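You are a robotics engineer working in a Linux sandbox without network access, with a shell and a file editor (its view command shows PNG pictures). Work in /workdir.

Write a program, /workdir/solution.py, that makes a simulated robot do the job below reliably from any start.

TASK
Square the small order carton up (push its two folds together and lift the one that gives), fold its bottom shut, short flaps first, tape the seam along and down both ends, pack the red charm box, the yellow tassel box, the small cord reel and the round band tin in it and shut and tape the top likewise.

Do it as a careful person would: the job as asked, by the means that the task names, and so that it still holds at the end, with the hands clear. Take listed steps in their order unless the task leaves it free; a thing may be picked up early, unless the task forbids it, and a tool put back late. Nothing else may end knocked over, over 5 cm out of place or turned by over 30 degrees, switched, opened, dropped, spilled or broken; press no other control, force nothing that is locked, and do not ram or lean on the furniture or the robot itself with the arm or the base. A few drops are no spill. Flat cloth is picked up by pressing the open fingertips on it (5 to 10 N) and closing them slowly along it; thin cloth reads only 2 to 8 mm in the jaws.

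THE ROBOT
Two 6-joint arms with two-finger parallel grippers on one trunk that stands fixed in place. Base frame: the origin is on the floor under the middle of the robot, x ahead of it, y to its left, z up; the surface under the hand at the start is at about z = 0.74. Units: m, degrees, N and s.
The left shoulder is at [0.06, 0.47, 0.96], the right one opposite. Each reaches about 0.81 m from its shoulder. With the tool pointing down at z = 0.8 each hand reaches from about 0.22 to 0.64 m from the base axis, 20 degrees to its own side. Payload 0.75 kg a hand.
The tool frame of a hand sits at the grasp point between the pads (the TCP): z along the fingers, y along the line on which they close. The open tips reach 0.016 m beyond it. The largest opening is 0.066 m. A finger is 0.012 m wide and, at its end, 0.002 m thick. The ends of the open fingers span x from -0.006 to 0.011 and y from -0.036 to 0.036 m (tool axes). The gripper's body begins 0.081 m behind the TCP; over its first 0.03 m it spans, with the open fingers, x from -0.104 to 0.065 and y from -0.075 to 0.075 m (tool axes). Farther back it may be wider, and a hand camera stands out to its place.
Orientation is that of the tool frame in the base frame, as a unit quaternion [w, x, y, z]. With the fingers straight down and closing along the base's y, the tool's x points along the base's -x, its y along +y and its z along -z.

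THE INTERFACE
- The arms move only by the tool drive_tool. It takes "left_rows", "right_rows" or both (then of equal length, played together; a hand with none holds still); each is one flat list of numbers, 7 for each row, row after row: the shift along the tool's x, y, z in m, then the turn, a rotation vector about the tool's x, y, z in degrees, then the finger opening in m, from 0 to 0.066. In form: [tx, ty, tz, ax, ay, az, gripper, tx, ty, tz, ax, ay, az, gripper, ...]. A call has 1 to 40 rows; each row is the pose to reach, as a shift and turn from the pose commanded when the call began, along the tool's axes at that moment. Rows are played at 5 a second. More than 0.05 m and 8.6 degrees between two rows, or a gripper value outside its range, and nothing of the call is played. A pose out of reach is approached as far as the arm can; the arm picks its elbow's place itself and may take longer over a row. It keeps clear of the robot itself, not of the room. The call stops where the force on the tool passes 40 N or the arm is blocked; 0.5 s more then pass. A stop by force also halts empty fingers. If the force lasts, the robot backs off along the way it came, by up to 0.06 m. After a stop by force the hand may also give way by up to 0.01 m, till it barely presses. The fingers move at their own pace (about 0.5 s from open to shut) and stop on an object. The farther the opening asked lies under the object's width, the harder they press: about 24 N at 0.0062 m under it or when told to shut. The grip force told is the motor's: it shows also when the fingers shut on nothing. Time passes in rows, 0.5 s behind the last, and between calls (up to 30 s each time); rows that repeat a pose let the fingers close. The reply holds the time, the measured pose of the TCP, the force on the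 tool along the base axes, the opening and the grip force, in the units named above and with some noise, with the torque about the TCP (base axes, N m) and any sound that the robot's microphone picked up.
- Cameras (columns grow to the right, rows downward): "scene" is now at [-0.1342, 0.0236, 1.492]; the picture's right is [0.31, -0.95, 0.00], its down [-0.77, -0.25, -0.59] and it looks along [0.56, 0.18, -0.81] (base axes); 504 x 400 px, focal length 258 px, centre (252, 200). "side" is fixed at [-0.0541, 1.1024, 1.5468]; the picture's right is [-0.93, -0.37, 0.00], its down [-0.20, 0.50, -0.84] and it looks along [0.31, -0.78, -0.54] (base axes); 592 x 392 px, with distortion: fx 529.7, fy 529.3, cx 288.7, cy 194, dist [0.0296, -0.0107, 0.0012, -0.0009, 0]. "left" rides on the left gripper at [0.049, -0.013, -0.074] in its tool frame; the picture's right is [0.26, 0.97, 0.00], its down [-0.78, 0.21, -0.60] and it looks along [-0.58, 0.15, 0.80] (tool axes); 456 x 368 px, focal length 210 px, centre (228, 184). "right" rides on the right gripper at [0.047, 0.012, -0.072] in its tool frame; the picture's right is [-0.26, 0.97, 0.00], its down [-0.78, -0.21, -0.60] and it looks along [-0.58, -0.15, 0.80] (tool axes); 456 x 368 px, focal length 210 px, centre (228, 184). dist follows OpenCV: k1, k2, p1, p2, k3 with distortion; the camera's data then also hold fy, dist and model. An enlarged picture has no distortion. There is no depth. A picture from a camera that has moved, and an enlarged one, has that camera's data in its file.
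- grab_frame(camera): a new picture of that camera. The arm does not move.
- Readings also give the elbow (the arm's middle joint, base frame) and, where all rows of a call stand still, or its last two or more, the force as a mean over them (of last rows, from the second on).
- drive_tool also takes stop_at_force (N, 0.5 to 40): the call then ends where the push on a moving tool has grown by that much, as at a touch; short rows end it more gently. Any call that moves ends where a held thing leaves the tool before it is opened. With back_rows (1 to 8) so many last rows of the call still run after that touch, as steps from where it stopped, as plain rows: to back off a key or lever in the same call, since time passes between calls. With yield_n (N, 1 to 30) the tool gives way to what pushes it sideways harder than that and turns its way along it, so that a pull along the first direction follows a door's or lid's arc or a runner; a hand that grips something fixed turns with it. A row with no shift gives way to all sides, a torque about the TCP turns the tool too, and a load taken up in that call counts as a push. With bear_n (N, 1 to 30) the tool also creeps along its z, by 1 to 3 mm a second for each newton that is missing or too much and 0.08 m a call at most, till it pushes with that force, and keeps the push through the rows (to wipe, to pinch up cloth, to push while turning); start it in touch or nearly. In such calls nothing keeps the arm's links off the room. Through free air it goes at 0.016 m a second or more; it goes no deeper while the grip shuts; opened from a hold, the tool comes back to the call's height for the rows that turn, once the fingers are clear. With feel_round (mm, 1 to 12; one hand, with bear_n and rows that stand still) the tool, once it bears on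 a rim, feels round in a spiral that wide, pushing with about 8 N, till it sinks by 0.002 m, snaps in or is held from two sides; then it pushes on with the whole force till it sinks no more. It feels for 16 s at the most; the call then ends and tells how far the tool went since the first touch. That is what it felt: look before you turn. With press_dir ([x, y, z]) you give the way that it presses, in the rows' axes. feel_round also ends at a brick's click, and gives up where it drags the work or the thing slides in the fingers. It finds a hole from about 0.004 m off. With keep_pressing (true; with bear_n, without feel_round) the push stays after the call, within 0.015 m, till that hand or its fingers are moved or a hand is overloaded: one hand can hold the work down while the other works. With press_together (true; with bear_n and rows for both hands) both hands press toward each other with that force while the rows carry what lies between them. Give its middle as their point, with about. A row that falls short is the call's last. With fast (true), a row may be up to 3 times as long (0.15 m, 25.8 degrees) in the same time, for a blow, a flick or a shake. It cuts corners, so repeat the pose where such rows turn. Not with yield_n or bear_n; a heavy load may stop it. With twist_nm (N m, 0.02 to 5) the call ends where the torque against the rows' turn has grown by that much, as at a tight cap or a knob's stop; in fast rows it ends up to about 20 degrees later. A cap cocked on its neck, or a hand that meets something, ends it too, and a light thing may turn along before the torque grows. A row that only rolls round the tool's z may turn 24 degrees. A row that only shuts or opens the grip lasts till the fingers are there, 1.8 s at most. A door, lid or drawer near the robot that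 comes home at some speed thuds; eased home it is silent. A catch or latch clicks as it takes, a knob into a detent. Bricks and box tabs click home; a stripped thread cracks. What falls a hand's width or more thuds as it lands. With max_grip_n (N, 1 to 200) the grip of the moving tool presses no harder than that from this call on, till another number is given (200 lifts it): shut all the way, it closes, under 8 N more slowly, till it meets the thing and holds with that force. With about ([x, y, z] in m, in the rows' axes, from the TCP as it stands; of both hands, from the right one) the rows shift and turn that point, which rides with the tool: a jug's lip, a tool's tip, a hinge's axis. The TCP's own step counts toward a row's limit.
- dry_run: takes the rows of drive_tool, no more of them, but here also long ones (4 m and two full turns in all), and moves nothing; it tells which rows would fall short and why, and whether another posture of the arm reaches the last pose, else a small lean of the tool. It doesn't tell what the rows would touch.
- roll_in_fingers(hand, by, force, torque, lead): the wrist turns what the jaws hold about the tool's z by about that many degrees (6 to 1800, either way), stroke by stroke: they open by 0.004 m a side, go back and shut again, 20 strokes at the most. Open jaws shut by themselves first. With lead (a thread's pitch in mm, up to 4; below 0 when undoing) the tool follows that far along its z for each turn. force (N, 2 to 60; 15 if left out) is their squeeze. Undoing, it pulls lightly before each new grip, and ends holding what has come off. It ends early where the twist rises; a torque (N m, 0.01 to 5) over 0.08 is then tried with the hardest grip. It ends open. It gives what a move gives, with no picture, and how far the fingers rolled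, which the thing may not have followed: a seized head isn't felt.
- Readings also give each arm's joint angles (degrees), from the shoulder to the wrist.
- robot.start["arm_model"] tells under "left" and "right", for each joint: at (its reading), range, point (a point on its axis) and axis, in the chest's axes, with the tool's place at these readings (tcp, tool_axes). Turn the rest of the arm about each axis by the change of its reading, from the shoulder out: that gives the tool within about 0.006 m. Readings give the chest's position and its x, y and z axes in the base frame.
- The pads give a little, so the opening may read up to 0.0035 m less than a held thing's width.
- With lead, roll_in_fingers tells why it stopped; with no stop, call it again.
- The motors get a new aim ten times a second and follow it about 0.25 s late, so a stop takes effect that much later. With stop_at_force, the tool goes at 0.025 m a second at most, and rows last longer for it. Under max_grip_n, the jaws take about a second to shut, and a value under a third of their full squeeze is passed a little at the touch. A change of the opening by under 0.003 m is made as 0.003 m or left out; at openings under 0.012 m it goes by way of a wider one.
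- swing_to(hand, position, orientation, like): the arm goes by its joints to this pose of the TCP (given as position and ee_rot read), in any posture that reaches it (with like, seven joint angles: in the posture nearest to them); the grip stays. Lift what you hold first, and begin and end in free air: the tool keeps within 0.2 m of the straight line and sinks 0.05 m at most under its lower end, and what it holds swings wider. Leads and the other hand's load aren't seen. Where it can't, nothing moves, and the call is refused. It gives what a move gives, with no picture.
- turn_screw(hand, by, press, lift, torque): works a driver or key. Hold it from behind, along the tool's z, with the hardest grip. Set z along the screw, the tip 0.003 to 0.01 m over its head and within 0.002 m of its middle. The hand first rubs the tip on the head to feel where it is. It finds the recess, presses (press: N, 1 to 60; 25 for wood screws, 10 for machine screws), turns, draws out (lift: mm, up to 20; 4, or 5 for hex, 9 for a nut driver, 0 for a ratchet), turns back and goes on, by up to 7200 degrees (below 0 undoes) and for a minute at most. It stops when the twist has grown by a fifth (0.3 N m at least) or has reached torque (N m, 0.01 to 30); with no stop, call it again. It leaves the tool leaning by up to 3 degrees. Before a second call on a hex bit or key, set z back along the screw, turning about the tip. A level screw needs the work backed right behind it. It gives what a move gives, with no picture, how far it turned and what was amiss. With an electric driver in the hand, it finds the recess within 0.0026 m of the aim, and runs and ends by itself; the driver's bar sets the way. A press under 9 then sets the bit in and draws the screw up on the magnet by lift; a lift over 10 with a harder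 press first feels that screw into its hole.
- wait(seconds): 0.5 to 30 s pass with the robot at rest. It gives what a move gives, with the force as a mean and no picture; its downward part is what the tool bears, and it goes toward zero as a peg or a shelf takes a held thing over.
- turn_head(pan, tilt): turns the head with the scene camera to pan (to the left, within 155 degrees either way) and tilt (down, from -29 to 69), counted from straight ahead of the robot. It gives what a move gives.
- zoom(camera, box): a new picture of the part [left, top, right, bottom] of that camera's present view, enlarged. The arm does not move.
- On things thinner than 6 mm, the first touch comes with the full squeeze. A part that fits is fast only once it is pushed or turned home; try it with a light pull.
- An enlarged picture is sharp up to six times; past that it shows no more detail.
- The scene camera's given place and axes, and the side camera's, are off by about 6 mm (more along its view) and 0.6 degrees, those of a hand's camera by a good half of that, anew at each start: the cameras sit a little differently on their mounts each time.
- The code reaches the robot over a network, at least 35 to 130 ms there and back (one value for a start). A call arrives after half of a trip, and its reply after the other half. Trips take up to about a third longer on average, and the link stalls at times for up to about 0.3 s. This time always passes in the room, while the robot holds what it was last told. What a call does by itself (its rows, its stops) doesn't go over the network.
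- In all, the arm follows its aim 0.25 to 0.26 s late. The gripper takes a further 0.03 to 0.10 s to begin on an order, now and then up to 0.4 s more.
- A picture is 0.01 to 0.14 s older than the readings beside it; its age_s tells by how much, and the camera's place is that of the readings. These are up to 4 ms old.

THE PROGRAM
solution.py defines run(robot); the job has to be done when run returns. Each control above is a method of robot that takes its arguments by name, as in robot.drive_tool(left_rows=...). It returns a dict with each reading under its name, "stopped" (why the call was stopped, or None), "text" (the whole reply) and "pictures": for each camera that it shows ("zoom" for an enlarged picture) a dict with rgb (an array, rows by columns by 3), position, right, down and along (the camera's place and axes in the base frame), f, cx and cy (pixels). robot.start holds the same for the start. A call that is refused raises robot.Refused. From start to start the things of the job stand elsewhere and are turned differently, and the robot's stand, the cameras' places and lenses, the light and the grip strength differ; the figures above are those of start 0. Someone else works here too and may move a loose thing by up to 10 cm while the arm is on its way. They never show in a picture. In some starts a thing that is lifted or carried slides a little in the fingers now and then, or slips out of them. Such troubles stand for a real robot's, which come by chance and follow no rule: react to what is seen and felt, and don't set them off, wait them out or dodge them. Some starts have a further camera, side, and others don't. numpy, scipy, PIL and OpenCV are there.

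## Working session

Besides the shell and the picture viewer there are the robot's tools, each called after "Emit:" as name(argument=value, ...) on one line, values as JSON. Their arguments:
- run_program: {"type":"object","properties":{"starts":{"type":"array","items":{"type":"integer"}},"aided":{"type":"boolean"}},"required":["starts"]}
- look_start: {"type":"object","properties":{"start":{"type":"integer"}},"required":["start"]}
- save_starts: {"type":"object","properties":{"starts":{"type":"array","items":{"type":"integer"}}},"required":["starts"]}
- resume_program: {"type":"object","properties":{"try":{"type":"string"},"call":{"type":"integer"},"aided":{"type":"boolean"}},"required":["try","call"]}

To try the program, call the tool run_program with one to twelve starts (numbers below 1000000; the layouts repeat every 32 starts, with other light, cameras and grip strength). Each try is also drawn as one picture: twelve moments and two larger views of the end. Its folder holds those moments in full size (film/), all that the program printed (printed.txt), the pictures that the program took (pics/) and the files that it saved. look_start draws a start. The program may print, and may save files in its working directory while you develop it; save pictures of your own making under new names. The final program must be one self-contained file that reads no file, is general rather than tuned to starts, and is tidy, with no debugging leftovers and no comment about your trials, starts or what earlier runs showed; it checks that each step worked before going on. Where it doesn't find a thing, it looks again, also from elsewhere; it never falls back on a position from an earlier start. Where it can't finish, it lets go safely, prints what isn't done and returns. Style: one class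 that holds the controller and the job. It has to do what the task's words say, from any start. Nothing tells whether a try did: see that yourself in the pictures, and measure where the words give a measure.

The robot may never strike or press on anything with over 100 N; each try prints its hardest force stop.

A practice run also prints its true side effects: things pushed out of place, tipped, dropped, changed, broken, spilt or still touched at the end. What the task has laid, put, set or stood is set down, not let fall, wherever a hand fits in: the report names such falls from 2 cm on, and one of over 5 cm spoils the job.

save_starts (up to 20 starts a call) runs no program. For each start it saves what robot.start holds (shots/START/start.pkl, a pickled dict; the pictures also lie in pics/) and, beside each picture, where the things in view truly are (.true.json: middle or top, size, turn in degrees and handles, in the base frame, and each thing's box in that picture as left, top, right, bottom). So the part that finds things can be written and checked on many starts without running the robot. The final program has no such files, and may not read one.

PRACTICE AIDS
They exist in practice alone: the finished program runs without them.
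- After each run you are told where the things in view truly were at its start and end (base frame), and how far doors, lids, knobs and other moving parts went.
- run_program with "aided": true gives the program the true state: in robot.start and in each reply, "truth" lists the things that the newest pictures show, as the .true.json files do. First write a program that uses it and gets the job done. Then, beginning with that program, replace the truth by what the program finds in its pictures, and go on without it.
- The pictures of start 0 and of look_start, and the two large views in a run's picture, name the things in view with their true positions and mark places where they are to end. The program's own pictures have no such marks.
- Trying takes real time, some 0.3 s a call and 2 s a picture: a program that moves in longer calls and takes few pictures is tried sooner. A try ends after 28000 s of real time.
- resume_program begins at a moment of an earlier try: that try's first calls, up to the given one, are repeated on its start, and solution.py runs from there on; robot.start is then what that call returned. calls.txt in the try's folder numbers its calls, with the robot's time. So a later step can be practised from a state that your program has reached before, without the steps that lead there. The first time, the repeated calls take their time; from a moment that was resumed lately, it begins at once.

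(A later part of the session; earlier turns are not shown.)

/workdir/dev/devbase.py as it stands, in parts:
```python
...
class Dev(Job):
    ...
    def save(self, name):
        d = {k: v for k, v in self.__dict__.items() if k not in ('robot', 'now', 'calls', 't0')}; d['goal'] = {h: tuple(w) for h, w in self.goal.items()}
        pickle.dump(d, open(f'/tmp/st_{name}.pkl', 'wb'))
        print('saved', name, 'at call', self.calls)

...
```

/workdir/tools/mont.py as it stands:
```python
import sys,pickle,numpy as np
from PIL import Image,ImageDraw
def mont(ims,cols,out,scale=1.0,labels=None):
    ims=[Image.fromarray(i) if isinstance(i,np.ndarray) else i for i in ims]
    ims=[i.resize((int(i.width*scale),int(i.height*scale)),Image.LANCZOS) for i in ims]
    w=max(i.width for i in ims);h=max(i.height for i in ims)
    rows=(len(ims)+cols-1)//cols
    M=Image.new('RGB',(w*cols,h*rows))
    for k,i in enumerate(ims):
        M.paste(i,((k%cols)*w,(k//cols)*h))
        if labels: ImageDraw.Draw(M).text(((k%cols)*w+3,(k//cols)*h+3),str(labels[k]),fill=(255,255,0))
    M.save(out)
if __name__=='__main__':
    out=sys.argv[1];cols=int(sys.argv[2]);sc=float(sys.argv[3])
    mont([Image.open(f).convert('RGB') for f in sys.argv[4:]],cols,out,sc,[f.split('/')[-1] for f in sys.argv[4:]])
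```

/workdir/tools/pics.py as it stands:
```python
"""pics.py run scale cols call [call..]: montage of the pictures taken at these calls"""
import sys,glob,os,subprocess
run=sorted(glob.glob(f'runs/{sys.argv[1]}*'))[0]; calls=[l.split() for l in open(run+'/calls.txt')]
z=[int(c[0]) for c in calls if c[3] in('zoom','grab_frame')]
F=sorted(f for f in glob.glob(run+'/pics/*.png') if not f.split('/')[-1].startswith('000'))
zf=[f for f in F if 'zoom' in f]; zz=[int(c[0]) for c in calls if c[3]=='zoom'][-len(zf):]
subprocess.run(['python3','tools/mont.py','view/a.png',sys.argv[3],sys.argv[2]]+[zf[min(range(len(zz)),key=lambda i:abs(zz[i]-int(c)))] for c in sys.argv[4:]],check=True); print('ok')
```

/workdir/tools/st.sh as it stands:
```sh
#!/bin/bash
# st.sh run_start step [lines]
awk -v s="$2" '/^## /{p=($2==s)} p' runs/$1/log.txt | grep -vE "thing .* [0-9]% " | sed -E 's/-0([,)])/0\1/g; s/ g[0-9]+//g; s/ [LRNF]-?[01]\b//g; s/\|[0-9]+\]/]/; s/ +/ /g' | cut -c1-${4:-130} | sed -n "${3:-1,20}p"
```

```bash
cd /workdir && tools/st.sh 088_start14 3 1,14 150; tools/st.sh 088_start14 4 1,9 130; tools/st.sh 088_start11 14 1,6; tools/st.sh 088_start5 0 1,9 60 | tr '\n' ';'; python3 tools/pics.py 088_start10 0.7 2 348 349 && cp view/a.png view/b1.png && python3 tools/pics.py 088_start12 0.7 2 24 && python3 -c "
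from PIL import Image
a=Image.open('view/b1.png'); b=Image.open('view/a.png'); w=a.width//2
c=Image.new('RGB',(3*w,a.height)); c.paste(a,(0,0)); c.paste(b.crop((0,0,w,b.height)),(2*w,0)); c.save('view/a.png')"
```

```text
## 3 stand the carton up @92
[95] carton 2% E(-1,-3,0) wall85 d(9,3) yaw89 z742 t0 | [86, 0, 0]
[99] clamped : L e(-6,-7,-1) F(-5,10,5) R e(-4,6,1) F(-1,-6,1) | wall84 d(-1,6) yaw90 z742 t0 l<6,-34,-10> r<13,-37,-13>
[101] clamped : L e(-7,-11,-9) F(-1,8,-3) R e(0,7,-7) F(2,-7,-2) | wall86 pitch-6 d(-10,6) yaw90 z864 t1 l<6,-36,-12> r<18,-32,-9>
[103] clamped : L e(-5,-7,-4) F(1,4,-3) R e(-4,9,0) F(-1,-5,0) | wall87 pitch-63 d(-29,-176) yaw99 z916 t67 l<15,-25,-43> r<17,-34,16>
[105] clamped : L e(-8,-12,2) F(-2,1,2) R e(-17,15,2) F(-2,-2,1) | wall111 pitch-19 d(-49,12) yaw90 z881 t78 l<11,10,7> r<29,-28,27>
!TROUBLE the hands do not hold the carton by its ends
[109] carton 1% E(16,-2,0) wall101 d(-43,26) yaw85 z876 t90 | [79, 0, 1]
## 4 fold the short bottom flaps @109
[112] carton 1% E(16,-2,0) wall101 d(-16,2) yaw85 z876 t90 | [79, 0, 0]
[117] clamped : L e(-6,-5,2) F(0,5,0) R e(-5,7,-1) F(-4,-6,3) | wall89 d(-11,4) yaw86 z878 t91 l<10,9,-0> r<15,15,1>
[119] clamped : L e(-7,-7,4) F(2,2,-3) R e(-4,3,-1) F(1,-3,-3) | wall89 pitch5 d(7,-30) yaw88 z879 t90 l<11,8,0> r<15,17,-0>
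[121] clamped : L e(-2,-3,5) F(2,3,-3) R e(-12,11,-4) F(-1,-2,2) | wall89 pitch5 d(-6,-1) yaw99 z879 t88 l<8,6,2> r<16,10,6>
[123] carton 1% E(-5,-1,0) wall86 d(-2,0) yaw100 z876 t90 | [93, 0, 1]
[125] carton 1% E(-3,-1,0) wall88 d(1,1) yaw100 z876 t90 | [93, 1, 1]
[127] carton 1% E(1,-1,0) wall90 d(-2,0) yaw101 z876 t90 | [90, 0, 1]
[129] carton 1% E(1,-1,0) wall90 d(-1,1) yaw101 z876 t90 | [90, 1, 1]
## 14 fold the short top flaps @410
[413] carton 7% E(-3,-5,0) wall89 N-44 d(2,4) yaw95 z792 t90 | [90, -43, -1]
[415] shorts in : L e(6,2,5) F(1,1,4) R e(9,-3,7) F(1,0,6) | wall89 L83 R80 d(2,4) yaw95 z792 t90
 STOP 419 in row 4 (right hand): limit at 40 N r4,16,21,-2,6
!TROUBLE stopped in row 4 (right hand): the force on the tool passed its limit at 40 N (the reading
 STOP 420 in row 6 (right hand): the held thing left the tool r-5,-22,-59 F2,1,1
## 0 find the things @0; head 0,0,0 -0.3;[27] thing cor 14% E(327,1090,0);[28] thing ban 13% E(1,0,0); tips [[3,3],[-2,1]]; tips [[3,2],[0,3]]; edge 0.23 wall -0.68;ok
ok
```

```bash
cd /workdir; wc -l src/*.py dev/*.py solution.py; cat mkf.sh; cat mka.sh
```

```text
   212 src/ctrl.py
   120 src/eye.py
   176 src/geom.py
   742 src/job.py
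   192 src/see.py
   153 dev/aided.py
   240 dev/base.py
    73 dev/d1.py
    55 dev/d2.py
    48 dev/devbase.py
    56 dev/devtools.py
    24 dev/e1.py
    41 dev/e10.py
    46 dev/e11.py
    39 dev/e12.py
    41 dev/e13.py
    42 dev/e14.py
    20 dev/e15.py
    40 dev/e16.py
    34 dev/e17.py
    26 dev/e18.py
    60 dev/e19.py
    32 dev/e2.py
    69 dev/e20.py
    76 dev/e21.py
    37 dev/e22.py
    28 dev/e23.py
    28 dev/e24.py
    35 dev/e25.py
    66 dev/e26.py
    26 dev/e3.py
    26 dev/e4.py
    42 dev/e5.py
    31 dev/e6.py
    44 dev/e7.py
    19 dev/e8.py
    38 dev/e9.py
    19 dev/p1.py
     7 dev/p5.py
     9 dev/p6.py
  1599 solution.py
  4711 total
#!/bin/bash
# clean final build
cd /workdir; python3 - <<'Q'
import re
s=open('src/geom.py').read()+open('src/eye.py').read()+open('src/job.py').read().replace('#CTRL','\n'+open('src/ctrl.py').read()).replace('#SEE',open('src/see.py').read())
s=re.sub(r'^ *self\.note\(.*\n','',s,flags=re.M)
s=s.replace("except Trouble as trouble:\n                if self.failures ==","except Trouble:\n                if self.failures ==")
s=s.rstrip('\n')+'\n\n\ndef run(robot):\n    Job(robot).run()\n'
open('solution.py','w').write(s)
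Q
python3 -m py_compile solution.py; grep -c "note" solution.py
#!/bin/bash
# mka.sh LAST [run step]: aided build
cd /workdir; python3 - "$@" <<'P'
import sys,os
a=sys.argv[1:]
see=open('src/see.py').read()
s=open('src/geom.py').read()+open('src/eye.py').read()+open('src/job.py').read().replace('#CTRL','\n'+open('src/ctrl.py').read()).replace('#SEE',see)
s+=f'\n\nLAST={a[0]}; RESUME={(a[1],int(a[2])) if len(a)>1 else None}\n'+open('dev/aided.py').read()
open('solution.py','w').write(s)
P
python3 -m py_compile solution.py
```

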